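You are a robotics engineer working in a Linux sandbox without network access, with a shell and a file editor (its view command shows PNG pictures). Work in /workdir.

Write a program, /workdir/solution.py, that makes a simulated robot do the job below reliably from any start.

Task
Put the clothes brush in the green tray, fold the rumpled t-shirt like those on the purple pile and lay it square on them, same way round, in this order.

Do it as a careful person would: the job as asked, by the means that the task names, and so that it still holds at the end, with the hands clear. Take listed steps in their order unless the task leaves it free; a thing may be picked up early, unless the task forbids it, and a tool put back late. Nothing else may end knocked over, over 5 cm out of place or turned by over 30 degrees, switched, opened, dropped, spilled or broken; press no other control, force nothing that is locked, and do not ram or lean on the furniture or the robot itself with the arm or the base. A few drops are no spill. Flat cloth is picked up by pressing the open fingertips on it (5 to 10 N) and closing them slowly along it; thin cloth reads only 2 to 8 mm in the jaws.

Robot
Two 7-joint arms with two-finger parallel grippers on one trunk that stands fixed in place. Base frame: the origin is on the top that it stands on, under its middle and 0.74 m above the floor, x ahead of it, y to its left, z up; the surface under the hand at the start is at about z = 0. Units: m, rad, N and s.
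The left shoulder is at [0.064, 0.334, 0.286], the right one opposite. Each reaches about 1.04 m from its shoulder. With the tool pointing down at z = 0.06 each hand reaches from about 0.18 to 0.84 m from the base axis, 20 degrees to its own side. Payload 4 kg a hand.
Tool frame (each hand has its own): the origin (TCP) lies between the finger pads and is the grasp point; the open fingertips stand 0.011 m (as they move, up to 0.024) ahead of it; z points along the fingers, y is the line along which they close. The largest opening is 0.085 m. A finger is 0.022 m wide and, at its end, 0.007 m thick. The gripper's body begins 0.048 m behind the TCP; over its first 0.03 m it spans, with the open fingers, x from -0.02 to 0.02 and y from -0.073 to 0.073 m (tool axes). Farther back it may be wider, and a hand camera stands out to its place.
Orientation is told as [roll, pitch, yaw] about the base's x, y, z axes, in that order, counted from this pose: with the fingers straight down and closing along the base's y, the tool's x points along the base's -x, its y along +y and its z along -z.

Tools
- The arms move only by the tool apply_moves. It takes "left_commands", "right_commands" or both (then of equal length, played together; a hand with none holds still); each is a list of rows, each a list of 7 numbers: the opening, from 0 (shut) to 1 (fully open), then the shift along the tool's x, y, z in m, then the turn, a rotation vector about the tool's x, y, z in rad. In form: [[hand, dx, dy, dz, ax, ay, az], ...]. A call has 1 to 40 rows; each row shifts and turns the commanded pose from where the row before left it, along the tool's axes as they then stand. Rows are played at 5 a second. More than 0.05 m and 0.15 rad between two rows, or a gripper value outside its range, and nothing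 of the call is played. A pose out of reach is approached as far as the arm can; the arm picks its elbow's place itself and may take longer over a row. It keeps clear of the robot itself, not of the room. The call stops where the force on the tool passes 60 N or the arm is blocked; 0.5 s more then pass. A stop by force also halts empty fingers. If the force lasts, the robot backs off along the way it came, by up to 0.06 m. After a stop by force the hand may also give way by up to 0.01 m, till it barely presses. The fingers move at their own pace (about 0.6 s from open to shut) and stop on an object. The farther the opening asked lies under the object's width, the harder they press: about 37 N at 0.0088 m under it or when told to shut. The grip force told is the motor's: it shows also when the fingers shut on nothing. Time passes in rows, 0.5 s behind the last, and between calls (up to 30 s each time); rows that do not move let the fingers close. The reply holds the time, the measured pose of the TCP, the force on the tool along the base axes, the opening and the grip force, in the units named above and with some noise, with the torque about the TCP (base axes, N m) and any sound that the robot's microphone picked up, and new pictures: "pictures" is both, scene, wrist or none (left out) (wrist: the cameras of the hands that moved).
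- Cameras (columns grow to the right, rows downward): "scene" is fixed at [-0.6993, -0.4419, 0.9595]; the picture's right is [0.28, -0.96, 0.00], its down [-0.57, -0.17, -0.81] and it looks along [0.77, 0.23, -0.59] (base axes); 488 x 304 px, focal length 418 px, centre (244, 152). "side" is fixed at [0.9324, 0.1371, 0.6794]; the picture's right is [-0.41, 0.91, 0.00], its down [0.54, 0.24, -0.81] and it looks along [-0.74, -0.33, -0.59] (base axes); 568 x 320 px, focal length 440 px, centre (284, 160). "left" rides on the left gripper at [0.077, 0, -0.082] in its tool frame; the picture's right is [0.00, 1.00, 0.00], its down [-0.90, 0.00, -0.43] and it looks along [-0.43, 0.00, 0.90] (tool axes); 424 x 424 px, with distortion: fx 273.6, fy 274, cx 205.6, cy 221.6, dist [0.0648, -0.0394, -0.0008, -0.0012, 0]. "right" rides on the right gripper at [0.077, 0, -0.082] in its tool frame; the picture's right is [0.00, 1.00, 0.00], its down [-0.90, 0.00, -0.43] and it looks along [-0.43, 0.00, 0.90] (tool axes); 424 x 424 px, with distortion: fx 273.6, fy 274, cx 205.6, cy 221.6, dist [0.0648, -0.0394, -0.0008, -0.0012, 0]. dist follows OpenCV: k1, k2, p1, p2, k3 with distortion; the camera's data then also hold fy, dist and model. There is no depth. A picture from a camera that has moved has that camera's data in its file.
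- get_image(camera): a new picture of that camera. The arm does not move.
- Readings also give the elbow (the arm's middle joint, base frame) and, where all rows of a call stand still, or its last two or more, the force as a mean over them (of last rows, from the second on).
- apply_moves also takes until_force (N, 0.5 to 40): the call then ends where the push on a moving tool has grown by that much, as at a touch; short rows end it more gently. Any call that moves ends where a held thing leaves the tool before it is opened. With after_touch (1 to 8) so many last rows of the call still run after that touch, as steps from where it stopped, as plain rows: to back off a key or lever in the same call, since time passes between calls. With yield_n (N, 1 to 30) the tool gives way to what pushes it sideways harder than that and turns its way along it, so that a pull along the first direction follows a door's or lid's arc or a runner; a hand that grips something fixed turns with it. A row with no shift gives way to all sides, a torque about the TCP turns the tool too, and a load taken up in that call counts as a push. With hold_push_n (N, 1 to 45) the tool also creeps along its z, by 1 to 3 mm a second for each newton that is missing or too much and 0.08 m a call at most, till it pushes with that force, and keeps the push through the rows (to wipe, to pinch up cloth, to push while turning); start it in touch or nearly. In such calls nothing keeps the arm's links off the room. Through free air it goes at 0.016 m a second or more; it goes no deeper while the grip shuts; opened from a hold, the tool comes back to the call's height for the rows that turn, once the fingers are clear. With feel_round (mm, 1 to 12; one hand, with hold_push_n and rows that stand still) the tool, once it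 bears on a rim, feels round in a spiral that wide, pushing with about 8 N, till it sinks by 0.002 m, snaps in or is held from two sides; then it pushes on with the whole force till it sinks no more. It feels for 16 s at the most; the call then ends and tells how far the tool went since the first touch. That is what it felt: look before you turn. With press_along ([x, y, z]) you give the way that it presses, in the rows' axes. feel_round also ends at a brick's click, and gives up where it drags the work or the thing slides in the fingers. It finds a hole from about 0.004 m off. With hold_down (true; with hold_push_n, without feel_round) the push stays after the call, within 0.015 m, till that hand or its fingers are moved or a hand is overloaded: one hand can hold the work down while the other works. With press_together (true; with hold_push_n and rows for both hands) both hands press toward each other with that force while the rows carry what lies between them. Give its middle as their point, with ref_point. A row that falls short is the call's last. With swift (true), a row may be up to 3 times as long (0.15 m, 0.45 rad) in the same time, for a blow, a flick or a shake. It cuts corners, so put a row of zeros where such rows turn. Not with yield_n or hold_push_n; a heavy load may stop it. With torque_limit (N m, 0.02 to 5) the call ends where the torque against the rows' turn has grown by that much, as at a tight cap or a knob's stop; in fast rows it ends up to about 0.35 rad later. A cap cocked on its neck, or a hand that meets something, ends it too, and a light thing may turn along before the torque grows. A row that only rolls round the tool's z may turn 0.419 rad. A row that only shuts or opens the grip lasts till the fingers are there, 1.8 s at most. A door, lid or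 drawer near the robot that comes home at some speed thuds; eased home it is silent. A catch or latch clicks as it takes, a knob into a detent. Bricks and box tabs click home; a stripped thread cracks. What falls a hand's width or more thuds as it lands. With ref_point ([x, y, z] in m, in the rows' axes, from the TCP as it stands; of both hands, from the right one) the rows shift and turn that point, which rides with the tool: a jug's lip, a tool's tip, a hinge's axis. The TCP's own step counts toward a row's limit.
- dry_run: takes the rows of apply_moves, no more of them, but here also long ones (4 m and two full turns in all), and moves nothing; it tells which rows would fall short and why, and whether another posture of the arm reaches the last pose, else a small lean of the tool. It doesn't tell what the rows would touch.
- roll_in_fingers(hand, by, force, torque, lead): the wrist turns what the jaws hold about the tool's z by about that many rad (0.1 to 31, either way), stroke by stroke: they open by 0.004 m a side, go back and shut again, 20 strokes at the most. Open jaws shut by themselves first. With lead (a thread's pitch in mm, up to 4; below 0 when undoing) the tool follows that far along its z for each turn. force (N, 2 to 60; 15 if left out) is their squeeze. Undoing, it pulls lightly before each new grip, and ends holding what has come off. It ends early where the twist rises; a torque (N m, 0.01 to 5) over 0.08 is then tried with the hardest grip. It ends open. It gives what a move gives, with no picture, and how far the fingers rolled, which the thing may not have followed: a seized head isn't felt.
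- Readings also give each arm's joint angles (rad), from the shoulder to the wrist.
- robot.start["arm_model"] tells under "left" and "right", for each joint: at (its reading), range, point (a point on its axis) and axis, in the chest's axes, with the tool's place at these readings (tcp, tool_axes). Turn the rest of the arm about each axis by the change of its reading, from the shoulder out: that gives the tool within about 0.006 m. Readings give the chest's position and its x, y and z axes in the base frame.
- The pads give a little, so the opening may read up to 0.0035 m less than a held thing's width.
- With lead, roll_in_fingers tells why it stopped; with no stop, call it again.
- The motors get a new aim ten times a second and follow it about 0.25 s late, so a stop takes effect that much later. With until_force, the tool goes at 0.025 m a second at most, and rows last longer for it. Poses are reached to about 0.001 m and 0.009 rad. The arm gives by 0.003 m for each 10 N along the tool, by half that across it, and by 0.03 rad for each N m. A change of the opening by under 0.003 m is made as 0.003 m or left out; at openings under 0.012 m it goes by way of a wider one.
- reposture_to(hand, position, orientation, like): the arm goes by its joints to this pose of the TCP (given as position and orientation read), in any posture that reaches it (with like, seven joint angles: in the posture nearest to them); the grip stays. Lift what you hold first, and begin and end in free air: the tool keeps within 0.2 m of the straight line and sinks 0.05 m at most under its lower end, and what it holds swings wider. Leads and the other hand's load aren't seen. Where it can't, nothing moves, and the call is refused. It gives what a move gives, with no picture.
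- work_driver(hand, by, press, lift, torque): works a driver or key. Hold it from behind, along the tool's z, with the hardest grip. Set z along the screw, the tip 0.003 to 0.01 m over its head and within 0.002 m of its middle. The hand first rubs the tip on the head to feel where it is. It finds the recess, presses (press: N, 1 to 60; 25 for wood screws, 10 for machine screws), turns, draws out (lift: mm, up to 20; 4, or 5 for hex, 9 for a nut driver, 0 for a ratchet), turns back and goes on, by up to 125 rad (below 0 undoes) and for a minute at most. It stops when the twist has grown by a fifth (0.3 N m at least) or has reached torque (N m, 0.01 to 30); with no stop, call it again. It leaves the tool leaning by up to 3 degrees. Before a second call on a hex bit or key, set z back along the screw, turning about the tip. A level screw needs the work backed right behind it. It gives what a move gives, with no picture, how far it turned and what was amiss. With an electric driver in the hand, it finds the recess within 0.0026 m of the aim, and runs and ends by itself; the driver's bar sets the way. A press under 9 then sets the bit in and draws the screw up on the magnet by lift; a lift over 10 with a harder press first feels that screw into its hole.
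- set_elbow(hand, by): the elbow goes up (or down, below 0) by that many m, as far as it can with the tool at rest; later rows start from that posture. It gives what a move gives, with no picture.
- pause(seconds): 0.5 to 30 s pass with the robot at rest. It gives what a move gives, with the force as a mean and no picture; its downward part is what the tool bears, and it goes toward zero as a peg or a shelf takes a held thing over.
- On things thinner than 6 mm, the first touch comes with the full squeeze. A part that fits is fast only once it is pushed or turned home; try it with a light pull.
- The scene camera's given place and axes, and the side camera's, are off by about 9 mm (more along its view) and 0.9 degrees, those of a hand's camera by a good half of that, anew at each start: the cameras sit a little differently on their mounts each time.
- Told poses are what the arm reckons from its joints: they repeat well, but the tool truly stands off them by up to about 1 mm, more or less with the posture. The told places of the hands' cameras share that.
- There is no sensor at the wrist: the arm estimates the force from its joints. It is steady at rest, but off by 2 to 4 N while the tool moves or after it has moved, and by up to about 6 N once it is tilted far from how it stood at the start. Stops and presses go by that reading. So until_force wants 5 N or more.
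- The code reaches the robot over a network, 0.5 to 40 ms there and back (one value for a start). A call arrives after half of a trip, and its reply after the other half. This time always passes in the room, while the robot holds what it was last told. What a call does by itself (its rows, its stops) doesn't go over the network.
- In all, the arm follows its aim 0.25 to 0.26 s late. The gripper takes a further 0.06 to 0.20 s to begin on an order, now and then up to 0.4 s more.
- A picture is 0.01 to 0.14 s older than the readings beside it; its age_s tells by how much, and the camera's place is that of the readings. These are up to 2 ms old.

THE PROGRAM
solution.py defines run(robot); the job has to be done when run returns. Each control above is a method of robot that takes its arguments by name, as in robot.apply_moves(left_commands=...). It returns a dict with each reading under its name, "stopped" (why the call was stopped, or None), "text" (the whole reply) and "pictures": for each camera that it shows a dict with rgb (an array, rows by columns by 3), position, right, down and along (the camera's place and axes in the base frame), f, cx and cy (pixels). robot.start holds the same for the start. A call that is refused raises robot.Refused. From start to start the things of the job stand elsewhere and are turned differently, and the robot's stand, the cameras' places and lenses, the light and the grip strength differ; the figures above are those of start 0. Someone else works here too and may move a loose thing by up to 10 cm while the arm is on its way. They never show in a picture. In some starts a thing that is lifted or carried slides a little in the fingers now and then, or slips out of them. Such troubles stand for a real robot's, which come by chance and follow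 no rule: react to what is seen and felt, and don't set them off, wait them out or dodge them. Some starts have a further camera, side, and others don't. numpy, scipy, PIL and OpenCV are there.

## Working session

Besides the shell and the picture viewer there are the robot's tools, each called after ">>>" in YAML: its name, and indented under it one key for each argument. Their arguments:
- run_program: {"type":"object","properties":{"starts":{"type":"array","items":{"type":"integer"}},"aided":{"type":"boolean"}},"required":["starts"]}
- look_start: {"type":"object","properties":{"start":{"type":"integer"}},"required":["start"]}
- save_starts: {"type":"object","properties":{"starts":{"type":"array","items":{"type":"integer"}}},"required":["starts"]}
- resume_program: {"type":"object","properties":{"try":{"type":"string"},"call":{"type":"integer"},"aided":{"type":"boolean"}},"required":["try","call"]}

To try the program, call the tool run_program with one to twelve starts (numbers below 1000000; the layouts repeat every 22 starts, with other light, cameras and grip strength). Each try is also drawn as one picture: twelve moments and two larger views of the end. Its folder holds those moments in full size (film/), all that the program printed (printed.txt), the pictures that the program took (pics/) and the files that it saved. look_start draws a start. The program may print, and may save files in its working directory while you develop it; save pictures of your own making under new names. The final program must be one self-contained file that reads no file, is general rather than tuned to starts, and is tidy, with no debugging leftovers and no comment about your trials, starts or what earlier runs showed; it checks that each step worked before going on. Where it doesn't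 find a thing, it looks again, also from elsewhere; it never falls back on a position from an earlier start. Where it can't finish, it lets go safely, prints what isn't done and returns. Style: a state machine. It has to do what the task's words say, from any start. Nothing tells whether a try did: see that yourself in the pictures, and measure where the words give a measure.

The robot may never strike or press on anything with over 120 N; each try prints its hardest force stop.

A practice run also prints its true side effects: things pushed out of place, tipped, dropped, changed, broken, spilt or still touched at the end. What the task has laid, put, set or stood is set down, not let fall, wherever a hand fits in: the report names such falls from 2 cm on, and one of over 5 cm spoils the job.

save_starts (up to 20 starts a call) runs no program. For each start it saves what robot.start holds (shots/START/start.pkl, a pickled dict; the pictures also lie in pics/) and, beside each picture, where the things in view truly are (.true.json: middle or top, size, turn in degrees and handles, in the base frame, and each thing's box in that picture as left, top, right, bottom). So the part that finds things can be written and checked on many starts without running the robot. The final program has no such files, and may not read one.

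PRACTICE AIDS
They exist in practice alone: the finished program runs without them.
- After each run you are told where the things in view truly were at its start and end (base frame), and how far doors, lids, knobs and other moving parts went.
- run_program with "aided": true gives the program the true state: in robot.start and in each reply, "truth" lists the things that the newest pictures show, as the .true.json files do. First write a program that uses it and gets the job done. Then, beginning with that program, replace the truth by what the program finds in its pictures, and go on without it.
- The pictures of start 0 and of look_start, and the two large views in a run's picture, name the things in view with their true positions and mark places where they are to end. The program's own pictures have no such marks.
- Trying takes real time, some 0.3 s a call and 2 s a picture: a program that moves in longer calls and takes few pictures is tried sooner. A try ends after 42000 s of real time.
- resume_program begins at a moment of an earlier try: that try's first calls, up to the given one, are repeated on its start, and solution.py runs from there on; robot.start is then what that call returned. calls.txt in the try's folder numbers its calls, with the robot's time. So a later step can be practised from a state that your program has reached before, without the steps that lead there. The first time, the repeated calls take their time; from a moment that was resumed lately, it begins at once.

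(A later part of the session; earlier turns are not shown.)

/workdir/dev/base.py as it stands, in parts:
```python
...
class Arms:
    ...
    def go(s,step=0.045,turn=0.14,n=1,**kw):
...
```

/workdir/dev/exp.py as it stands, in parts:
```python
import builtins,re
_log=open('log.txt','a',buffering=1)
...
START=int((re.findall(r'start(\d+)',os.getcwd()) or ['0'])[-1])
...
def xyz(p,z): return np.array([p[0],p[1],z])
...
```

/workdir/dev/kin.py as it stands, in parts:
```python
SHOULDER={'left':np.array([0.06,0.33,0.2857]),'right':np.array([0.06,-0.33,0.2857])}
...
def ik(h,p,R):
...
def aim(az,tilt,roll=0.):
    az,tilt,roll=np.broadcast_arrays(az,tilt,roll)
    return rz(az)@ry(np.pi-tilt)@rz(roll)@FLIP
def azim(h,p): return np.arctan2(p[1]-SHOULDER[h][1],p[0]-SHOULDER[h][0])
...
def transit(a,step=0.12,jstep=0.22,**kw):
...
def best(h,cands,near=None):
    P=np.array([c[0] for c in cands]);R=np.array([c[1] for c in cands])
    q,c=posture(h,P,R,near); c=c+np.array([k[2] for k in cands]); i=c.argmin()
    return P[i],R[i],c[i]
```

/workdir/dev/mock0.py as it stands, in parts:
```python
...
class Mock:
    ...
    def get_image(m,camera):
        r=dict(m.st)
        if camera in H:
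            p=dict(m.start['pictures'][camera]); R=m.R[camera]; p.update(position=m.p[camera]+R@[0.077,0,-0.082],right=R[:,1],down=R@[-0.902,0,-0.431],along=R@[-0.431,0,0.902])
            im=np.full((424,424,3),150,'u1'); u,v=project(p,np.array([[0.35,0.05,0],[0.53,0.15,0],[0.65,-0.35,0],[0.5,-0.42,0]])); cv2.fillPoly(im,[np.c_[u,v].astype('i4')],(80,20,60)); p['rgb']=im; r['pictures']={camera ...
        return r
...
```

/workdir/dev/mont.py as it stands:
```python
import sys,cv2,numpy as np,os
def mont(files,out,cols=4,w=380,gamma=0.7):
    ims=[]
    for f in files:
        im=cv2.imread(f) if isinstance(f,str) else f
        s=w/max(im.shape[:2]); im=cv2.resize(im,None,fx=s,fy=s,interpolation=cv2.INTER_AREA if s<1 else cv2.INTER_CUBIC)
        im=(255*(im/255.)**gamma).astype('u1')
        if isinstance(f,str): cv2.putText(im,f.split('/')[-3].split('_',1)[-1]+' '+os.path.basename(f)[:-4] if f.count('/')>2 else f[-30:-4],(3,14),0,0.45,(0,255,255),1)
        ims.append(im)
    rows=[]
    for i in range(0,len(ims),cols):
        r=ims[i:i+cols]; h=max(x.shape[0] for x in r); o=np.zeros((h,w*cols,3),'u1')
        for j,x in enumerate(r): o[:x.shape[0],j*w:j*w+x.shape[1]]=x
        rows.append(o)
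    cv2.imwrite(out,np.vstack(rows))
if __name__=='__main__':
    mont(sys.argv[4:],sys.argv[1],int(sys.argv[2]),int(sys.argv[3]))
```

View /workdir/tmp/a.png

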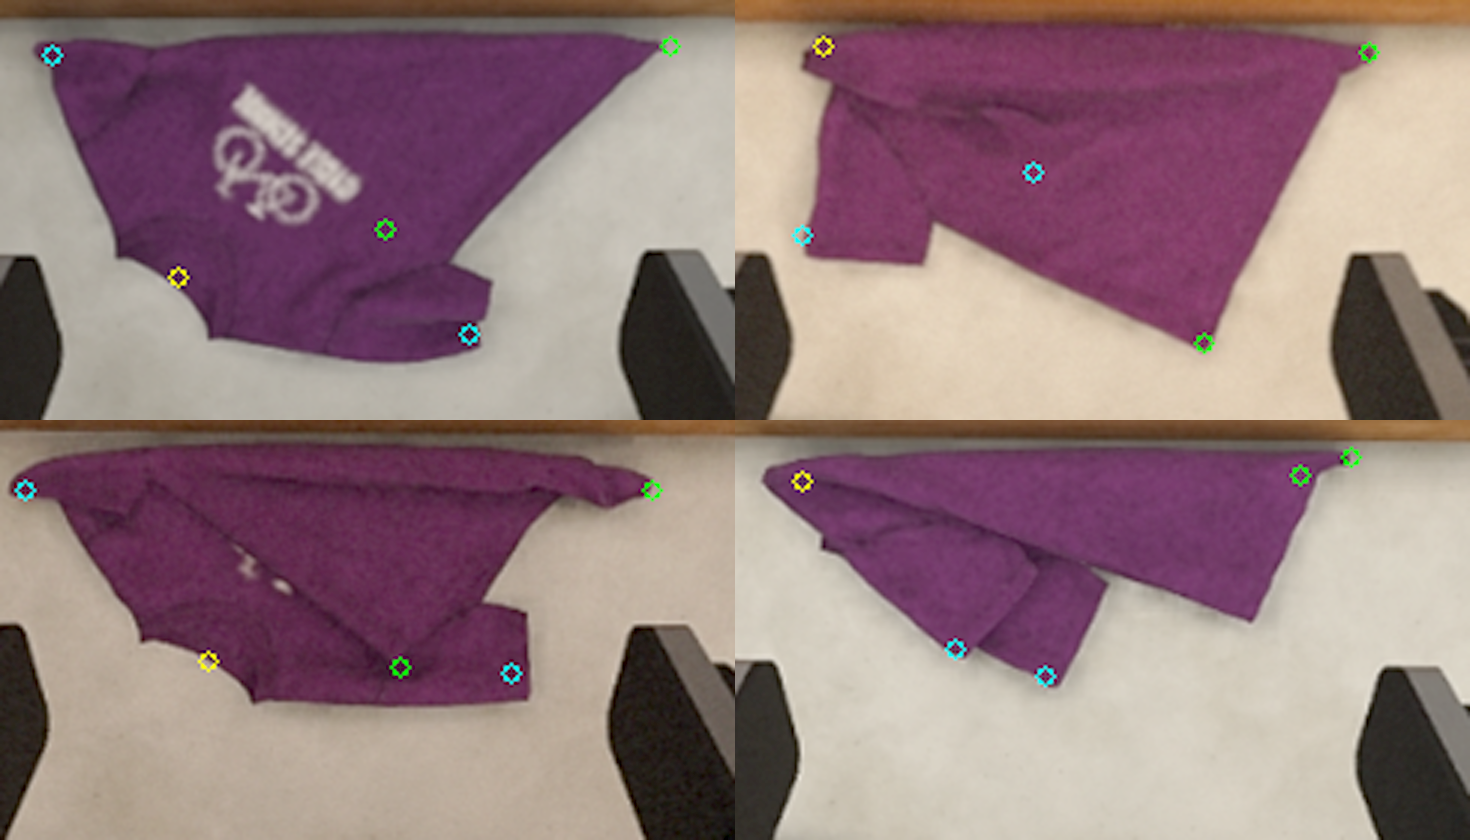

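```bash
cd /workdir; cat > tmp/e.py <<'E'
def view(h,az,r=0.3,z=0.66,tilt=0.5,roll=0.):
    R=aim(az,tilt,roll); return (SHOULDER[h]*[1,1,0]+[r*np.cos(az),r*np.sin(az),z]-R@[0.077,0,-0.082],R,1.)
def run(robot):
    a=Arms(robot); S=[]
    def shot(*hs):
        for h in hs:
            r=robot.get_image(camera=h); S.append((h,{k:v for k,v in r.items() if k!='text'}))
    for l,r in [(0.3,-0.3),(1.1,0.5),(2.0,1.1),(1.1,-0.3),(-0.5,-1.1),(-1.1,-2.0)]:
        if len(S)==0:
            a.go(**{h:(xyz(a.p[h],0.42),) for h in H},swift=True,step=0.1)
            h=max(H,key=lambda h:abs(a.p[h][1])); transit(a,**{h:view(h,l if h=='left' else r)})
        transit(a,left=view('left',l),right=view('right',r)); shot(*H)
    transit(a,left=view('left',0.3),right=view('right',-0.3))
    T={t['name']:t for t in json.load(open(f'/workdir/shots/{START%22}/pics/000_scene.true.json'))['things']}
    c=np.array(T['clothes brush']['centre']); h=min(H,key=lambda h:abs(np.linalg.norm((c-SHOULDER[h])[:2])-0.42))
    for roll in(0,1.5,-1.5):
        cands=[]
        for tilt in(0.,0.2,0.4):
            R=aim(azim(h,c),tilt,roll); cands.append((c-0.33*R@[-0.2,0,0.98]-R@[0.077,0,-0.082],R,tilt))
        p,R,cost=best(h,cands)
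        if np.isfinite(cost): transit(a,**{h:(p,R,1.)}); shot(h)
    pickle.dump(S,open('survey.pkl','wb'))
E
sed -i 's/^import builtins,re/import builtins,re,json/' dev/exp.py; cat dev/base.py dev/kin.py dev/exp.py tmp/e.py > solution.py; for s in 0 1 2 3 4 10; do python3 dev/mock0.py $s 2>&1 | tail -5; done
```

```text
BAD right 1 [ 0.372 -0.489  0.435] [ 0.46  0.17  1.17  1.39 -0.18  1.67 -2.19] [-0.5   0.05  0.    1.4  -0.03  1.64 -2.12] 7.296032908001443
t 20.8
t 21.8
BAD left 1 [ 0.543 -0.013  0.42 ] [ 0.62  0.75 -0.    0.58  0.    1.81  2.52] [ 0.62  0.93  3.14  0.   -3.14  2.21  2.52] inf
BAD left 0 [0.571 0.015 0.499] [ 0.62  0.93  3.14  0.   -3.14  2.21  2.52] [ 0.54  0.8   0.46  0.   -0.48  2.11  2.34] inf
BAD left 1 [0.589 0.059 0.579] [ 0.54  0.8   0.46  0.   -0.48  2.11  2.34] [ 0.44  0.68 -0.46  0.    0.4   2.02  2.14] inf
BAD left 9 [0.461 0.45  0.701] [-1.74  0.12 -1.11  0.87 -0.75  1.58  0.85] [-0.93  0.03 -0.    0.97 -0.95  1.72  0.8 ] 6.097874800814036
t 22.599999999999998
t 21.400000000000002
BAD left 1 [0.393 0.376 0.42 ] [ 2.03 -0.78  1.08  1.58  0.72  1.9   2.31] [ 0.82  0.73  2.07  1.44 -0.7   1.99 -2.09] inf
BAD left 4 [0.35  0.431 0.418] [ 0.42  0.19  1.08  1.45 -0.27  1.79 -1.3 ] [-0.47  0.06 -0.    1.46 -0.14  1.74 -1.15] 6.2365835962266924
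t 21.2
t 20.600000000000005
```

>>> run_program:
  starts: [0,1,2,3,4,5,6,7,8,9,10]

```text
start 0: the program ran to its end; ended at 29 s after 27 calls; force stops 0; side effects: none; picture: runs/008_start0/film.png
truly, at the start (base frame, m): clothes brush middle [0.286, -0.508, 0.079], turned -95.0 degrees; green tray top [0.266, 0.164, 0.004], turned -102.0 degrees; small t-shirt middle [0.141, -0.14, 0.026], its own corners (two of the hem, then the upper outer ends) [[0.159, -0.145, 0.001], [0.122, -0.09, 0.001], [0.098, -0.055, 0.005], [0.211, -0.21, 0.001]], the middle of its top edge [0.134, -0.025, 0.001], 24% lying open; folded school t-shirt middle [0.279, -0.516, 0.052], turned -106.0 degrees; folded school t-shirt middle [0.279, -0.527, 0.031], turned -105.0 degrees; folded school t-shirt middle [0.286, -0.521, 0.01], turned -108.0 degrees
truly, at the end (base frame, m): clothes brush middle [0.286, -0.508, 0.079], turned -95.0 degrees; green tray top [0.266, 0.164, 0.004], turned -102.0 degrees; small t-shirt middle [0.141, -0.14, 0.026], its own corners (two of the hem, then the upper outer ends) [[0.159, -0.145, 0.001], [0.122, -0.09, 0.001], [0.098, -0.055, 0.005], [0.211, -0.21, 0.001]], the middle of its top edge [0.134, -0.025, 0.001], 24% lying open; folded school t-shirt middle [0.279, -0.516, 0.052], turned -106.0 degrees; folded school t-shirt middle [0.279, -0.527, 0.031], turned -105.0 degrees; folded school t-shirt middle [0.286, -0.521, 0.01], turned -108.0 degrees

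start 1: the program ran to its end; ended at 29 s after 27 calls; force stops 0; side effects: none; picture: runs/008_start1/film.png
truly, at the start (base frame, m): clothes brush middle [0.241, 0.004, 0.079], turned -51.0 degrees; green tray top [0.254, 0.539, 0.004], turned -76.0 degrees; small t-shirt middle [0.262, 0.221, 0.026], its own corners (two of the hem, then the upper outer ends) [[0.278, 0.209, 0.001], [0.262, 0.274, 0.001], [0.251, 0.315, 0.005], [0.305, 0.13, 0.001]], the middle of its top edge [0.296, 0.33, 0.001], 24% lying open; folded school t-shirt middle [0.242, -0.006, 0.052], turned -63.0 degrees; folded school t-shirt middle [0.247, -0.015, 0.031], turned -61.0 degrees; folded school t-shirt middle [0.25, -0.007, 0.01], turned -64.0 degrees; green tray middle [0.254, 0.539, 0.013], turned -76.0 degrees
truly, at the end (base frame, m): clothes brush middle [0.241, 0.004, 0.079], turned -51.0 degrees; green tray top [0.254, 0.539, 0.004], turned -76.0 degrees; small t-shirt middle [0.262, 0.221, 0.026], its own corners (two of the hem, then the upper outer ends) [[0.278, 0.209, 0.001], [0.262, 0.274, 0.001], [0.251, 0.315, 0.005], [0.305, 0.13, 0.001]], the middle of its top edge [0.296, 0.33, 0.001], 24% lying open; folded school t-shirt middle [0.242, -0.006, 0.052], turned -63.0 degrees; folded school t-shirt middle [0.247, -0.015, 0.031], turned -61.0 degrees; folded school t-shirt middle [0.25, -0.007, 0.01], turned -64.0 degrees

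start 2: the program ran to its end; ended at 30 s after 27 calls; force stops 0; side effects: none; picture: runs/008_start2/film.png
truly, at the start (base frame, m): clothes brush middle [0.223, -0.047, 0.079], turned 161.0 degrees; green tray top [0.67, -0.448, 0.004], turned 169.0 degrees; small t-shirt middle [0.483, -0.167, 0.026], its own corners (two of the hem, then the upper outer ends) [[0.465, -0.172, 0.001], [0.525, -0.2, 0.001], [0.564, -0.217, 0.005], [0.386, -0.145, 0.001]], the middle of its top edge [0.549, -0.262, 0.001], 24% lying open; folded school t-shirt middle [0.218, -0.038, 0.052], turned 149.0 degrees; folded school t-shirt middle [0.212, -0.041, 0.031], turned 150.0 degrees; folded school t-shirt middle [0.215, -0.05, 0.01], turned 147.0 degrees
truly, at the end (base frame, m): clothes brush middle [0.223, -0.047, 0.079], turned 161.0 degrees; green tray top [0.67, -0.448, 0.004], turned 169.0 degrees; small t-shirt middle [0.483, -0.167, 0.026], its own corners (two of the hem, then the upper outer ends) [[0.465, -0.172, 0.001], [0.525, -0.2, 0.001], [0.564, -0.217, 0.005], [0.386, -0.145, 0.001]], the middle of its top edge [0.549, -0.262, 0.001], 24% lying open; folded school t-shirt middle [0.218, -0.038, 0.052], turned 149.0 degrees; folded school t-shirt middle [0.212, -0.041, 0.031], turned 150.0 degrees; folded school t-shirt middle [0.215, -0.05, 0.01], turned 147.0 degrees

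start 3: the program ran to its end; ended at 26 s after 27 calls; force stops 0; side effects: none; picture: runs/008_start3/film.png
truly, at the start (base frame, m): clothes brush middle [0.209, 0.086, 0.079], turned 78.0 degrees; green tray top [0.164, -0.516, 0.004], turned 119.0 degrees; small t-shirt middle [0.205, -0.221, 0.026], its own corners (two of the hem, then the upper outer ends) [[0.187, -0.216, 0.001], [0.223, -0.272, 0.001], [0.247, -0.307, 0.005], [0.136, -0.15, 0.001]], the middle of its top edge [0.21, -0.336, 0.001], 24% lying open; green tray middle [0.164, -0.516, 0.013], turned 119.0 degrees; folded school t-shirt middle [0.217, 0.092, 0.052], turned 67.0 degrees; folded school t-shirt middle [0.218, 0.098, 0.031], turned 68.0 degrees
truly, at the end (base frame, m): clothes brush middle [0.209, 0.086, 0.079], turned 78.0 degrees; green tray top [0.164, -0.516, 0.004], turned 119.0 degrees; small t-shirt middle [0.205, -0.221, 0.026], its own corners (two of the hem, then the upper outer ends) [[0.187, -0.216, 0.001], [0.223, -0.272, 0.001], [0.247, -0.307, 0.005], [0.136, -0.15, 0.001]], the middle of its top edge [0.21, -0.336, 0.001], 24% lying open; folded school t-shirt middle [0.217, 0.092, 0.052], turned 67.0 degrees; folded school t-shirt middle [0.218, 0.098, 0.031], turned 68.0 degrees; folded school t-shirt middle [0.211, 0.093, 0.01], turned 65.0 degrees

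start 4: the program ran to its end; ended at 27 s after 27 calls; force stops 0; side effects: none; picture: runs/008_start4/film.png
truly, at the start (base frame, m): clothes brush middle [0.664, 0.391, 0.079], turned 36.0 degrees; green tray top [0.207, -0.101, 0.004], turned 48.0 degrees; small t-shirt middle [0.432, 0.203, 0.026], its own corners (two of the hem, then the upper outer ends) [[0.429, 0.221, 0.001], [0.394, 0.165, 0.001], [0.372, 0.129, 0.005], [0.467, 0.295, 0.001]], the middle of its top edge [0.33, 0.15, 0.001], 24% lying open; green tray middle [0.207, -0.101, 0.013], turned 48.0 degrees; folded school t-shirt middle [0.674, 0.391, 0.052], turned 25.0 degrees; folded school t-shirt middle [0.68, 0.396, 0.031], turned 26.0 degrees; folded school t-shirt middle [0.671, 0.397, 0.01], turned 23.0 degrees
truly, at the end (base frame, m): clothes brush middle [0.664, 0.391, 0.079], turned 36.0 degrees; green tray top [0.207, -0.101, 0.004], turned 48.0 degrees; small t-shirt middle [0.432, 0.203, 0.026], its own corners (two of the hem, then the upper outer ends) [[0.429, 0.221, 0.001], [0.394, 0.165, 0.001], [0.372, 0.129, 0.005], [0.467, 0.295, 0.001]], the middle of its top edge [0.33, 0.15, 0.001], 24% lying open; folded school t-shirt middle [0.674, 0.391, 0.052], turned 25.0 degrees; folded school t-shirt middle [0.68, 0.396, 0.031], turned 26.0 degrees; folded school t-shirt middle [0.671, 0.397, 0.01], turned 23.0 degrees

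start 5: the program ran to its end; ended at 30 s after 27 calls; force stops 0; side effects: none; picture: runs/008_start5/film.png
truly, at the start (base frame, m): clothes brush middle [0.542, 0.419, 0.079], turned 54.0 degrees; green tray top [0.203, -0.077, 0.004], turned 10.0 degrees; small t-shirt middle [0.475, 0.169, 0.026], its own corners (two of the hem, then the upper outer ends) [[0.463, 0.184, 0.001], [0.461, 0.117, 0.001], [0.46, 0.075, 0.005], [0.459, 0.267, 0.001]], the middle of its top edge [0.413, 0.072, 0.001], 24% lying open; folded school t-shirt middle [0.551, 0.422, 0.052], turned 42.0 degrees; folded school t-shirt middle [0.555, 0.43, 0.031], turned 43.0 degrees; folded school t-shirt middle [0.549, 0.431, 0.01], turned 40.0 degrees; green tray middle [0.203, -0.077, 0.013], turned 10.0 degrees
truly, at the end (base frame, m): clothes brush middle [0.542, 0.419, 0.079], turned 54.0 degrees; green tray top [0.203, -0.077, 0.004], turned 10.0 degrees; small t-shirt middle [0.475, 0.169, 0.026], its own corners (two of the hem, then the upper outer ends) [[0.463, 0.184, 0.001], [0.461, 0.117, 0.001], [0.46, 0.075, 0.005], [0.459, 0.267, 0.001]], the middle of its top edge [0.413, 0.072, 0.001], 24% lying open; folded school t-shirt middle [0.551, 0.422, 0.052], turned 42.0 degrees; folded school t-shirt middle [0.555, 0.43, 0.031], turned 43.0 degrees; folded school t-shirt middle [0.549, 0.431, 0.01], turned 40.0 degrees

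start 6: the program ran to its end; ended at 27 s after 27 calls; force stops 0; side effects: none; picture: runs/008_start6/film.png
truly, at the start (base frame, m): clothes brush middle [0.266, -0.056, 0.079], turned 152.0 degrees; green tray top [0.627, -0.449, 0.004], turned 152.0 degrees; small t-shirt middle [0.451, -0.155, 0.026], its own corners (two of the hem, then the upper outer ends) [[0.434, -0.165, 0.001], [0.5, -0.176, 0.001], [0.541, -0.183, 0.005], [0.352, -0.157, 0.001]], the middle of its top edge [0.538, -0.23, 0.001], 24% lying open; folded school t-shirt middle [0.262, -0.047, 0.052], turned 140.0 degrees; folded school t-shirt middle [0.256, -0.05, 0.031], turned 141.0 degrees; folded school t-shirt middle [0.256, -0.057, 0.01], turned 139.0 degrees; green tray middle [0.627, -0.449, 0.013], turned 152.0 degrees; laundry tray middle [0.665, -0.891, 0.03], turned -135.0 degrees
truly, at the end (base frame, m): clothes brush middle [0.266, -0.056, 0.079], turned 152.0 degrees; green tray top [0.627, -0.449, 0.004], turned 152.0 degrees; small t-shirt middle [0.451, -0.155, 0.026], its own corners (two of the hem, then the upper outer ends) [[0.434, -0.165, 0.001], [0.5, -0.176, 0.001], [0.541, -0.183, 0.005], [0.352, -0.157, 0.001]], the middle of its top edge [0.538, -0.23, 0.001], 24% lying open; folded school t-shirt middle [0.262, -0.047, 0.052], turned 140.0 degrees; folded school t-shirt middle [0.256, -0.05, 0.031], turned 141.0 degrees; folded school t-shirt middle [0.256, -0.057, 0.01], turned 139.0 degrees

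start 7: the program ran to its end; ended at 28 s after 27 calls; force stops 0; side effects: none; picture: runs/008_start7/film.png
truly, at the start (base frame, m): clothes brush middle [0.219, -0.055, 0.079], turned 130.0 degrees; green tray top [0.657, -0.485, 0.004], turned 143.0 degrees; small t-shirt middle [0.418, -0.279, 0.026], its own corners (two of the hem, then the upper outer ends) [[0.4, -0.28, 0.001], [0.453, -0.32, 0.001], [0.488, -0.344, 0.005], [0.329, -0.237, 0.001]], the middle of its top edge [0.464, -0.385, 0.001], 24% lying open; folded school t-shirt middle [0.219, -0.045, 0.052], turned 118.0 degrees; green tray middle [0.657, -0.485, 0.013], turned 143.0 degrees; folded school t-shirt middle [0.211, -0.038, 0.031], turned 119.0 degrees; folded school t-shirt middle [0.211, -0.047, 0.01], turned 117.0 degrees
truly, at the end (base frame, m): clothes brush middle [0.219, -0.055, 0.079], turned 130.0 degrees; green tray top [0.657, -0.485, 0.004], turned 143.0 degrees; small t-shirt middle [0.418, -0.279, 0.026], its own corners (two of the hem, then the upper outer ends) [[0.4, -0.28, 0.001], [0.453, -0.32, 0.001], [0.488, -0.344, 0.005], [0.329, -0.237, 0.001]], the middle of its top edge [0.464, -0.385, 0.001], 24% lying open; folded school t-shirt middle [0.219, -0.045, 0.052], turned 118.0 degrees; folded school t-shirt middle [0.211, -0.038, 0.031], turned 119.0 degrees; folded school t-shirt middle [0.211, -0.047, 0.01], turned 117.0 degrees

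start 8: the program ran to its end; ended at 27 s after 27 calls; force stops 0; side effects: none; picture: runs/008_start8/film.png
truly, at the start (base frame, m): clothes brush middle [0.527, 0.424, 0.079], turned 27.0 degrees; green tray top [0.171, -0.115, 0.004], turned 54.0 degrees; small t-shirt middle [0.395, 0.218, 0.026], its own corners (two of the hem, then the upper outer ends) [[0.394, 0.237, 0.001], [0.355, 0.183, 0.001], [0.331, 0.148, 0.005], [0.436, 0.308, 0.001]], the middle of its top edge [0.29, 0.171, 0.001], 24% lying open; folded school t-shirt middle [0.537, 0.422, 0.052], turned 15.0 degrees; folded school t-shirt middle [0.541, 0.423, 0.031], turned 16.0 degrees; folded school t-shirt middle [0.534, 0.427, 0.01], turned 14.0 degrees; green tray middle [0.171, -0.115, 0.013], turned 54.0 degrees
truly, at the end (base frame, m): clothes brush middle [0.527, 0.424, 0.079], turned 27.0 degrees; green tray top [0.171, -0.115, 0.004], turned 54.0 degrees; small t-shirt middle [0.395, 0.218, 0.026], its own corners (two of the hem, then the upper outer ends) [[0.394, 0.237, 0.001], [0.355, 0.183, 0.001], [0.331, 0.148, 0.005], [0.436, 0.308, 0.001]], the middle of its top edge [0.29, 0.171, 0.001], 24% lying open; folded school t-shirt middle [0.537, 0.422, 0.052], turned 15.0 degrees; folded school t-shirt middle [0.541, 0.423, 0.031], turned 16.0 degrees; folded school t-shirt middle [0.534, 0.427, 0.01], turned 14.0 degrees

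start 9: the program ran to its end; ended at 27 s after 27 calls; force stops 0; side effects: none; picture: runs/008_start9/film.png
truly, at the start (base frame, m): clothes brush middle [0.57, 0.369, 0.079], turned 64.0 degrees; green tray top [0.219, -0.15, 0.004], turned 42.0 degrees; small t-shirt middle [0.418, 0.246, 0.026], its own corners (two of the hem, then the upper outer ends) [[0.413, 0.264, 0.001], [0.388, 0.202, 0.001], [0.373, 0.163, 0.005], [0.434, 0.343, 0.001]], the middle of its top edge [0.328, 0.175, 0.001], 24% lying open; folded school t-shirt middle [0.579, 0.373, 0.052], turned 52.0 degrees; folded school t-shirt middle [0.575, 0.378, 0.031], turned 53.0 degrees; folded school t-shirt middle [0.568, 0.378, 0.01], turned 50.0 degrees; green tray middle [0.219, -0.15, 0.013], turned 42.0 degrees
truly, at the end (base frame, m): clothes brush middle [0.57, 0.369, 0.079], turned 64.0 degrees; green tray top [0.219, -0.15, 0.004], turned 42.0 degrees; small t-shirt middle [0.418, 0.246, 0.026], its own corners (two of the hem, then the upper outer ends) [[0.413, 0.264, 0.001], [0.388, 0.202, 0.001], [0.373, 0.163, 0.005], [0.434, 0.343, 0.001]], the middle of its top edge [0.328, 0.175, 0.001], 24% lying open; folded school t-shirt middle [0.579, 0.373, 0.052], turned 52.0 degrees; folded school t-shirt middle [0.575, 0.378, 0.031], turned 53.0 degrees; folded school t-shirt middle [0.568, 0.378, 0.01], turned 50.0 degrees

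start 10: the program ran to its end; ended at 26 s after 27 calls; force stops 0; side effects: none; picture: runs/008_start10/film.png
truly, at the start (base frame, m): clothes brush middle [0.185, -0.535, 0.079], turned -64.0 degrees; green tray top [0.238, 0.073, 0.004], turned -50.0 degrees; small t-shirt middle [0.182, -0.176, 0.026], its own corners (two of the hem, then the upper outer ends) [[0.199, -0.182, 0.001], [0.164, -0.125, 0.001], [0.142, -0.09, 0.005], [0.249, -0.248, 0.001]], the middle of its top edge [0.179, -0.061, 0.001], 24% lying open; folded school t-shirt middle [0.183, -0.544, 0.052], turned -76.0 degrees; folded school t-shirt middle [0.189, -0.547, 0.031], turned -75.0 degrees; folded school t-shirt middle [0.193, -0.538, 0.01], turned -78.0 degrees; green tray middle [0.238, 0.073, 0.013], turned -50.0 degrees
truly, at the end (base frame, m): clothes brush middle [0.185, -0.535, 0.079], turned -64.0 degrees; green tray top [0.238, 0.073, 0.004], turned -50.0 degrees; small t-shirt middle [0.182, -0.176, 0.026], its own corners (two of the hem, then the upper outer ends) [[0.199, -0.182, 0.001], [0.164, -0.125, 0.001], [0.142, -0.09, 0.005], [0.249, -0.248, 0.001]], the middle of its top edge [0.179, -0.061, 0.001], 24% lying open; folded school t-shirt middle [0.183, -0.544, 0.052], turned -76.0 degrees; folded school t-shirt middle [0.189, -0.547, 0.031], turned -75.0 degrees; folded school t-shirt middle [0.193, -0.538, 0.01], turned -78.0 degrees
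```

>>> run_program:
  starts: [11,12,13,14,15,16,17,18,19,20,21]

```text
start 11: the program ran to its end; ended at 29 s after 27 calls; force stops 0; side effects: none; picture: runs/009_start11/film.png
truly, at the start (base frame, m): clothes brush middle [0.249, -0.117, 0.079], turned 130.0 degrees; green tray top [0.721, -0.533, 0.004], turned 146.0 degrees; small t-shirt middle [0.494, -0.289, 0.026], its own corners (two of the hem, then the upper outer ends) [[0.477, -0.297, 0.001], [0.542, -0.314, 0.001], [0.583, -0.324, 0.005], [0.395, -0.284, 0.001]], the middle of its top edge [0.576, -0.37, 0.001], 24% lying open; folded school t-shirt middle [0.249, -0.107, 0.052], turned 119.0 degrees; green tray middle [0.721, -0.533, 0.013], turned 146.0 degrees; folded school t-shirt middle [0.241, -0.1, 0.031], turned 120.0 degrees; folded school t-shirt middle [0.24, -0.109, 0.01], turned 117.0 degrees
truly, at the end (base frame, m): clothes brush middle [0.249, -0.117, 0.079], turned 130.0 degrees; green tray top [0.721, -0.533, 0.004], turned 146.0 degrees; small t-shirt middle [0.494, -0.289, 0.026], its own corners (two of the hem, then the upper outer ends) [[0.477, -0.297, 0.001], [0.542, -0.314, 0.001], [0.583, -0.324, 0.005], [0.395, -0.284, 0.001]], the middle of its top edge [0.576, -0.37, 0.001], 24% lying open; folded school t-shirt middle [0.249, -0.107, 0.052], turned 119.0 degrees; folded school t-shirt middle [0.241, -0.1, 0.031], turned 120.0 degrees; folded school t-shirt middle [0.24, -0.109, 0.01], turned 117.0 degrees

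start 12: the program ran to its end; ended at 27 s after 27 calls; force stops 0; side effects: none; picture: runs/009_start12/film.png
truly, at the start (base frame, m): clothes brush middle [0.269, -0.048, 0.079], turned 120.0 degrees; green tray top [0.629, -0.447, 0.004], turned 127.0 degrees; small t-shirt middle [0.49, -0.291, 0.026], its own corners (two of the hem, then the upper outer ends) [[0.478, -0.306, 0.001], [0.544, -0.293, 0.001], [0.585, -0.285, 0.005], [0.398, -0.328, 0.001]], the middle of its top edge [0.598, -0.33, 0.001], 24% lying open; folded school t-shirt middle [0.271, -0.038, 0.052], turned 108.0 degrees; folded school t-shirt middle [0.27, -0.034, 0.031], turned 109.0 degrees; folded school t-shirt middle [0.266, -0.041, 0.01], turned 107.0 degrees
truly, at the end (base frame, m): clothes brush middle [0.269, -0.048, 0.079], turned 120.0 degrees; green tray top [0.629, -0.447, 0.004], turned 127.0 degrees; small t-shirt middle [0.49, -0.291, 0.026], its own corners (two of the hem, then the upper outer ends) [[0.478, -0.306, 0.001], [0.544, -0.293, 0.001], [0.585, -0.285, 0.005], [0.398, -0.328, 0.001]], the middle of its top edge [0.598, -0.33, 0.001], 24% lying open; folded school t-shirt middle [0.271, -0.038, 0.052], turned 108.0 degrees; folded school t-shirt middle [0.27, -0.034, 0.031], turned 109.0 degrees; folded school t-shirt middle [0.266, -0.041, 0.01], turned 107.0 degrees

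start 13: the program ran to its end; ended at 30 s after 27 calls; force stops 0; side effects: none; picture: runs/009_start13/film.png
truly, at the start (base frame, m): clothes brush middle [0.222, -0.071, 0.079], turned 154.0 degrees; green tray top [0.742, -0.501, 0.004], turned 116.0 degrees; small t-shirt middle [0.442, -0.294, 0.026], its own corners (two of the hem, then the upper outer ends) [[0.425, -0.301, 0.001], [0.489, -0.321, 0.001], [0.529, -0.332, 0.005], [0.344, -0.285, 0.001]], the middle of its top edge [0.52, -0.378, 0.001], 24% lying open; folded school t-shirt middle [0.217, -0.062, 0.052], turned 142.0 degrees; green tray middle [0.742, -0.501, 0.013], turned 116.0 degrees; folded school t-shirt middle [0.212, -0.066, 0.031], turned 143.0 degrees; folded school t-shirt middle [0.213, -0.073, 0.01], turned 141.0 degrees; laundry tray middle [0.665, -0.891, 0.03], turned -135.0 degrees
truly, at the end (base frame, m): clothes brush middle [0.222, -0.071, 0.079], turned 154.0 degrees; green tray top [0.742, -0.501, 0.004], turned 116.0 degrees; small t-shirt middle [0.442, -0.294, 0.026], its own corners (two of the hem, then the upper outer ends) [[0.425, -0.301, 0.001], [0.489, -0.321, 0.001], [0.529, -0.332, 0.005], [0.344, -0.285, 0.001]], the middle of its top edge [0.52, -0.378, 0.001], 24% lying open; folded school t-shirt middle [0.217, -0.062, 0.052], turned 142.0 degrees; folded school t-shirt middle [0.212, -0.066, 0.031], turned 143.0 degrees; folded school t-shirt middle [0.213, -0.073, 0.01], turned 141.0 degrees

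start 14: the program ran to its end; ended at 30 s after 27 calls; force stops 0; side effects: none; picture: runs/009_start14/film.png
truly, at the start (base frame, m): clothes brush middle [0.505, 0.391, 0.079], turned 38.0 degrees; green tray top [0.178, -0.1, 0.004], turned 35.0 degrees; small t-shirt middle [0.327, 0.144, 0.026], its own corners (two of the hem, then the upper outer ends) [[0.319, 0.162, 0.001], [0.302, 0.097, 0.001], [0.291, 0.056, 0.005], [0.333, 0.243, 0.001]], the middle of its top edge [0.245, 0.064, 0.001], 24% lying open; folded school t-shirt middle [0.515, 0.391, 0.052], turned 26.0 degrees; folded school t-shirt middle [0.522, 0.398, 0.031], turned 27.0 degrees; folded school t-shirt middle [0.513, 0.398, 0.01], turned 25.0 degrees; green tray middle [0.178, -0.1, 0.013], turned 35.0 degrees
truly, at the end (base frame, m): clothes brush middle [0.505, 0.391, 0.079], turned 38.0 degrees; green tray top [0.178, -0.1, 0.004], turned 35.0 degrees; small t-shirt middle [0.327, 0.144, 0.026], its own corners (two of the hem, then the upper outer ends) [[0.319, 0.162, 0.001], [0.302, 0.097, 0.001], [0.291, 0.056, 0.005], [0.333, 0.243, 0.001]], the middle of its top edge [0.245, 0.064, 0.001], 24% lying open; folded school t-shirt middle [0.515, 0.391, 0.052], turned 26.0 degrees; folded school t-shirt middle [0.522, 0.398, 0.031], turned 27.0 degrees; folded school t-shirt middle [0.513, 0.398, 0.01], turned 25.0 degrees

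start 15: the program ran to its end; ended at 29 s after 27 calls; force stops 0; side effects: none; picture: runs/009_start15/film.png
truly, at the start (base frame, m): clothes brush middle [0.678, 0.387, 0.079], turned 50.0 degrees; green tray top [0.209, -0.172, 0.004], turned 51.0 degrees; small t-shirt middle [0.348, 0.197, 0.026], its own corners (two of the hem, then the upper outer ends) [[0.342, 0.215, 0.001], [0.316, 0.154, 0.001], [0.299, 0.115, 0.005], [0.368, 0.294, 0.001]], the middle of its top edge [0.255, 0.129, 0.001], 24% lying open; folded school t-shirt middle [0.687, 0.389, 0.052], turned 38.0 degrees; green tray middle [0.209, -0.172, 0.013], turned 51.0 degrees; folded school t-shirt middle [0.694, 0.399, 0.031], turned 39.0 degrees; folded school t-shirt middle [0.688, 0.401, 0.01], turned 36.0 degrees
truly, at the end (base frame, m): clothes brush middle [0.678, 0.387, 0.079], turned 50.0 degrees; green tray top [0.209, -0.172, 0.004], turned 51.0 degrees; small t-shirt middle [0.348, 0.197, 0.026], its own corners (two of the hem, then the upper outer ends) [[0.342, 0.215, 0.001], [0.316, 0.154, 0.001], [0.299, 0.115, 0.005], [0.368, 0.294, 0.001]], the middle of its top edge [0.255, 0.129, 0.001], 24% lying open; folded school t-shirt middle [0.687, 0.389, 0.052], turned 38.0 degrees; folded school t-shirt middle [0.694, 0.399, 0.031], turned 39.0 degrees; folded school t-shirt middle [0.688, 0.401, 0.01], turned 36.0 degrees

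start 16: the program ran to its end; ended at 27 s after 27 calls; force stops 0; side effects: none; picture: runs/009_start16/film.png
truly, at the start (base frame, m): clothes brush middle [0.235, -0.526, 0.079], turned -68.0 degrees; green tray top [0.192, 0.122, 0.004], turned -123.0 degrees; small t-shirt middle [0.142, -0.143, 0.026], its own corners (two of the hem, then the upper outer ends) [[0.159, -0.15, 0.001], [0.13, -0.09, 0.001], [0.111, -0.053, 0.005], [0.202, -0.221, 0.001]], the middle of its top edge [0.15, -0.028, 0.001], 24% lying open; folded school t-shirt middle [0.232, -0.536, 0.052], turned -79.0 degrees; folded school t-shirt middle [0.239, -0.536, 0.031], turned -78.0 degrees; folded school t-shirt middle [0.243, -0.529, 0.01], turned -81.0 degrees
truly, at the end (base frame, m): clothes brush middle [0.235, -0.526, 0.079], turned -68.0 degrees; green tray top [0.192, 0.122, 0.004], turned -123.0 degrees; small t-shirt middle [0.142, -0.143, 0.026], its own corners (two of the hem, then the upper outer ends) [[0.159, -0.15, 0.001], [0.13, -0.09, 0.001], [0.111, -0.053, 0.005], [0.202, -0.221, 0.001]], the middle of its top edge [0.15, -0.028, 0.001], 24% lying open; folded school t-shirt middle [0.232, -0.536, 0.052], turned -79.0 degrees; folded school t-shirt middle [0.239, -0.536, 0.031], turned -78.0 degrees; folded school t-shirt middle [0.243, -0.529, 0.01], turned -81.0 degrees

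start 17: the program ran to its end; ended at 29 s after 27 calls; force stops 0; side effects: none; picture: runs/009_start17/film.png
truly, at the start (base frame, m): clothes brush middle [0.559, 0.403, 0.079], turned 90.0 degrees; green tray top [0.171, -0.116, 0.004], turned 82.0 degrees; small t-shirt middle [0.335, 0.061, 0.026], its own corners (two of the hem, then the upper outer ends) [[0.329, 0.079, 0.001], [0.305, 0.017, 0.001], [0.29, -0.023, 0.005], [0.352, 0.158, 0.001]], the middle of its top edge [0.245, -0.01, 0.001], 24% lying open; folded school t-shirt middle [0.565, 0.411, 0.052], turned 78.0 degrees; folded school t-shirt middle [0.567, 0.42, 0.031], turned 79.0 degrees; folded school t-shirt middle [0.56, 0.416, 0.01], turned 77.0 degrees; green tray middle [0.171, -0.116, 0.013], turned 82.0 degrees
truly, at the end (base frame, m): clothes brush middle [0.559, 0.403, 0.079], turned 90.0 degrees; green tray top [0.171, -0.116, 0.004], turned 82.0 degrees; small t-shirt middle [0.335, 0.061, 0.026], its own corners (two of the hem, then the upper outer ends) [[0.329, 0.079, 0.001], [0.305, 0.017, 0.001], [0.29, -0.023, 0.005], [0.352, 0.158, 0.001]], the middle of its top edge [0.245, -0.01, 0.001], 24% lying open; folded school t-shirt middle [0.565, 0.411, 0.052], turned 78.0 degrees; folded school t-shirt middle [0.567, 0.42, 0.031], turned 79.0 degrees; folded school t-shirt middle [0.56, 0.416, 0.01], turned 77.0 degrees

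start 18: the program ran to its end; ended at 29 s after 27 calls; force stops 0; side effects: none; picture: runs/009_start18/film.png
truly, at the start (base frame, m): clothes brush middle [0.282, -0.409, 0.079], turned -111.0 degrees; green tray top [0.203, 0.131, 0.004], turned -58.0 degrees; small t-shirt middle [0.192, -0.116, 0.026], its own corners (two of the hem, then the upper outer ends) [[0.206, -0.128, 0.001], [0.196, -0.062, 0.001], [0.189, -0.021, 0.005], [0.225, -0.209, 0.001]], the middle of its top edge [0.235, -0.009, 0.001], 24% lying open; folded school t-shirt middle [0.273, -0.414, 0.052], turned -123.0 degrees; folded school t-shirt middle [0.27, -0.418, 0.031], turned -122.0 degrees; folded school t-shirt middle [0.278, -0.416, 0.01], turned -125.0 degrees
truly, at the end (base frame, m): clothes brush middle [0.282, -0.409, 0.079], turned -111.0 degrees; green tray top [0.203, 0.131, 0.004], turned -58.0 degrees; small t-shirt middle [0.192, -0.116, 0.026], its own corners (two of the hem, then the upper outer ends) [[0.206, -0.128, 0.001], [0.196, -0.062, 0.001], [0.189, -0.021, 0.005], [0.225, -0.209, 0.001]], the middle of its top edge [0.235, -0.009, 0.001], 24% lying open; folded school t-shirt middle [0.273, -0.414, 0.052], turned -123.0 degrees; folded school t-shirt middle [0.27, -0.418, 0.031], turned -122.0 degrees; folded school t-shirt middle [0.278, -0.416, 0.01], turned -125.0 degrees

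start 19: the program ran to its end; ended at 29 s after 27 calls; force stops 0; side effects: none; picture: runs/009_start19/film.png
truly, at the start (base frame, m): clothes brush middle [0.23, 0.033, 0.079], turned -101.0 degrees; green tray top [0.199, 0.634, 0.004], turned -51.0 degrees; small t-shirt middle [0.238, 0.399, 0.026], its own corners (two of the hem, then the upper outer ends) [[0.257, 0.398, 0.001], [0.209, 0.444, 0.001], [0.179, 0.473, 0.005], [0.321, 0.345, 0.001]], the middle of its top edge [0.208, 0.509, 0.001], 24% lying open; folded school t-shirt middle [0.222, 0.026, 0.052], turned -113.0 degrees; folded school t-shirt middle [0.221, 0.02, 0.031], turned -112.0 degrees; folded school t-shirt middle [0.229, 0.025, 0.01], turned -114.0 degrees; green tray middle [0.199, 0.634, 0.013], turned -51.0 degrees
truly, at the end (base frame, m): clothes brush middle [0.23, 0.033, 0.079], turned -101.0 degrees; green tray top [0.199, 0.634, 0.004], turned -51.0 degrees; small t-shirt middle [0.238, 0.399, 0.026], its own corners (two of the hem, then the upper outer ends) [[0.257, 0.398, 0.001], [0.209, 0.444, 0.001], [0.179, 0.473, 0.005], [0.321, 0.345, 0.001]], the middle of its top edge [0.208, 0.509, 0.001], 24% lying open; folded school t-shirt middle [0.222, 0.026, 0.052], turned -113.0 degrees; folded school t-shirt middle [0.221, 0.02, 0.031], turned -112.0 degrees; folded school t-shirt middle [0.229, 0.025, 0.01], turned -114.0 degrees

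start 20: the program ran to its end; ended at 28 s after 27 calls; force stops 0; side effects: none; picture: runs/009_start20/film.png
truly, at the start (base frame, m): clothes brush middle [0.221, -0.482, 0.079], turned -74.0 degrees; green tray top [0.204, 0.148, 0.004], turned -102.0 degrees; small t-shirt middle [0.185, -0.098, 0.026], its own corners (two of the hem, then the upper outer ends) [[0.202, -0.105, 0.001], [0.17, -0.047, 0.001], [0.149, -0.01, 0.005], [0.249, -0.174, 0.001]], the middle of its top edge [0.188, 0.017, 0.001], 24% lying open; folded school t-shirt middle [0.218, -0.491, 0.052], turned -86.0 degrees; folded school t-shirt middle [0.224, -0.494, 0.031], turned -85.0 degrees; folded school t-shirt middle [0.229, -0.489, 0.01], turned -88.0 degrees
truly, at the end (base frame, m): clothes brush middle [0.221, -0.482, 0.079], turned -74.0 degrees; green tray top [0.204, 0.148, 0.004], turned -102.0 degrees; small t-shirt middle [0.185, -0.098, 0.026], its own corners (two of the hem, then the upper outer ends) [[0.202, -0.105, 0.001], [0.17, -0.047, 0.001], [0.149, -0.01, 0.005], [0.249, -0.174, 0.001]], the middle of its top edge [0.188, 0.017, 0.001], 24% lying open; folded school t-shirt middle [0.218, -0.491, 0.052], turned -86.0 degrees; folded school t-shirt middle [0.224, -0.494, 0.031], turned -85.0 degrees; folded school t-shirt middle [0.229, -0.489, 0.01], turned -88.0 degrees

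start 21: the program ran to its end; ended at 27 s after 27 calls; force stops 0; side effects: none; picture: runs/009_start21/film.png
truly, at the start (base frame, m): clothes brush middle [0.506, 0.49, 0.079], turned 63.0 degrees; green tray top [0.136, -0.151, 0.004], turned 66.0 degrees; small t-shirt middle [0.375, 0.237, 0.026], its own corners (two of the hem, then the upper outer ends) [[0.367, 0.254, 0.001], [0.351, 0.19, 0.001], [0.342, 0.148, 0.005], [0.379, 0.336, 0.001]], the middle of its top edge [0.295, 0.155, 0.001], 24% lying open; folded school t-shirt middle [0.514, 0.494, 0.052], turned 51.0 degrees; folded school t-shirt middle [0.511, 0.499, 0.031], turned 52.0 degrees; folded school t-shirt middle [0.504, 0.499, 0.01], turned 50.0 degrees
truly, at the end (base frame, m): clothes brush middle [0.506, 0.49, 0.079], turned 63.0 degrees; green tray top [0.136, -0.151, 0.004], turned 66.0 degrees; small t-shirt middle [0.375, 0.237, 0.026], its own corners (two of the hem, then the upper outer ends) [[0.367, 0.254, 0.001], [0.351, 0.19, 0.001], [0.342, 0.148, 0.005], [0.379, 0.336, 0.001]], the middle of its top edge [0.295, 0.155, 0.001], 24% lying open; folded school t-shirt middle [0.514, 0.494, 0.052], turned 51.0 degrees; folded school t-shirt middle [0.511, 0.499, 0.031], turned 52.0 degrees; folded school t-shirt middle [0.504, 0.499, 0.01], turned 50.0 degrees
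```

```bash
cd /workdir
cat > tmp/sv.py <<'E'
import sys,glob,json; sys.path.insert(0,'/workdir/dev')
exec(open('/workdir/dev/base.py').read()); exec(open('/workdir/dev/kin.py').read())
from mont import mont
def load(s): return pickle.load(open(glob.glob(f'/workdir/runs/00[89]_start{s}/survey.pkl')[0],'rb'))
def truth(s):
    T={}
    for c in('scene','side','left','right'):
        for t in json.load(open(f'/workdir/shots/{s}/pics/000_{c}.true.json'))['things']:
            n=t['name']
            if n.startswith('folded') and t['centre'][2]<0.05: continue
            T.setdefault(n,{}).update(t)
    return T
E
python3 - <<'E'
exec(open('tmp/sv.py').read())
S=load(2); mont([r['pictures'][h]['rgb'][:,:,::-1].copy() for h,r in S],'tmp/a.png',5,300,0.8)
E
grep -h "out of reach\|stopped" runs/00[89]*/log.txt | cut -c1-200 | sed -E 's/row [0-9]+/row/g; s/short by.*//' | sort | uniq -c
```

```text
      3     ['left hand out of reach, approached as far as the arm can: row (row: joint 6 at its end (1 is at the shoulder); 
```

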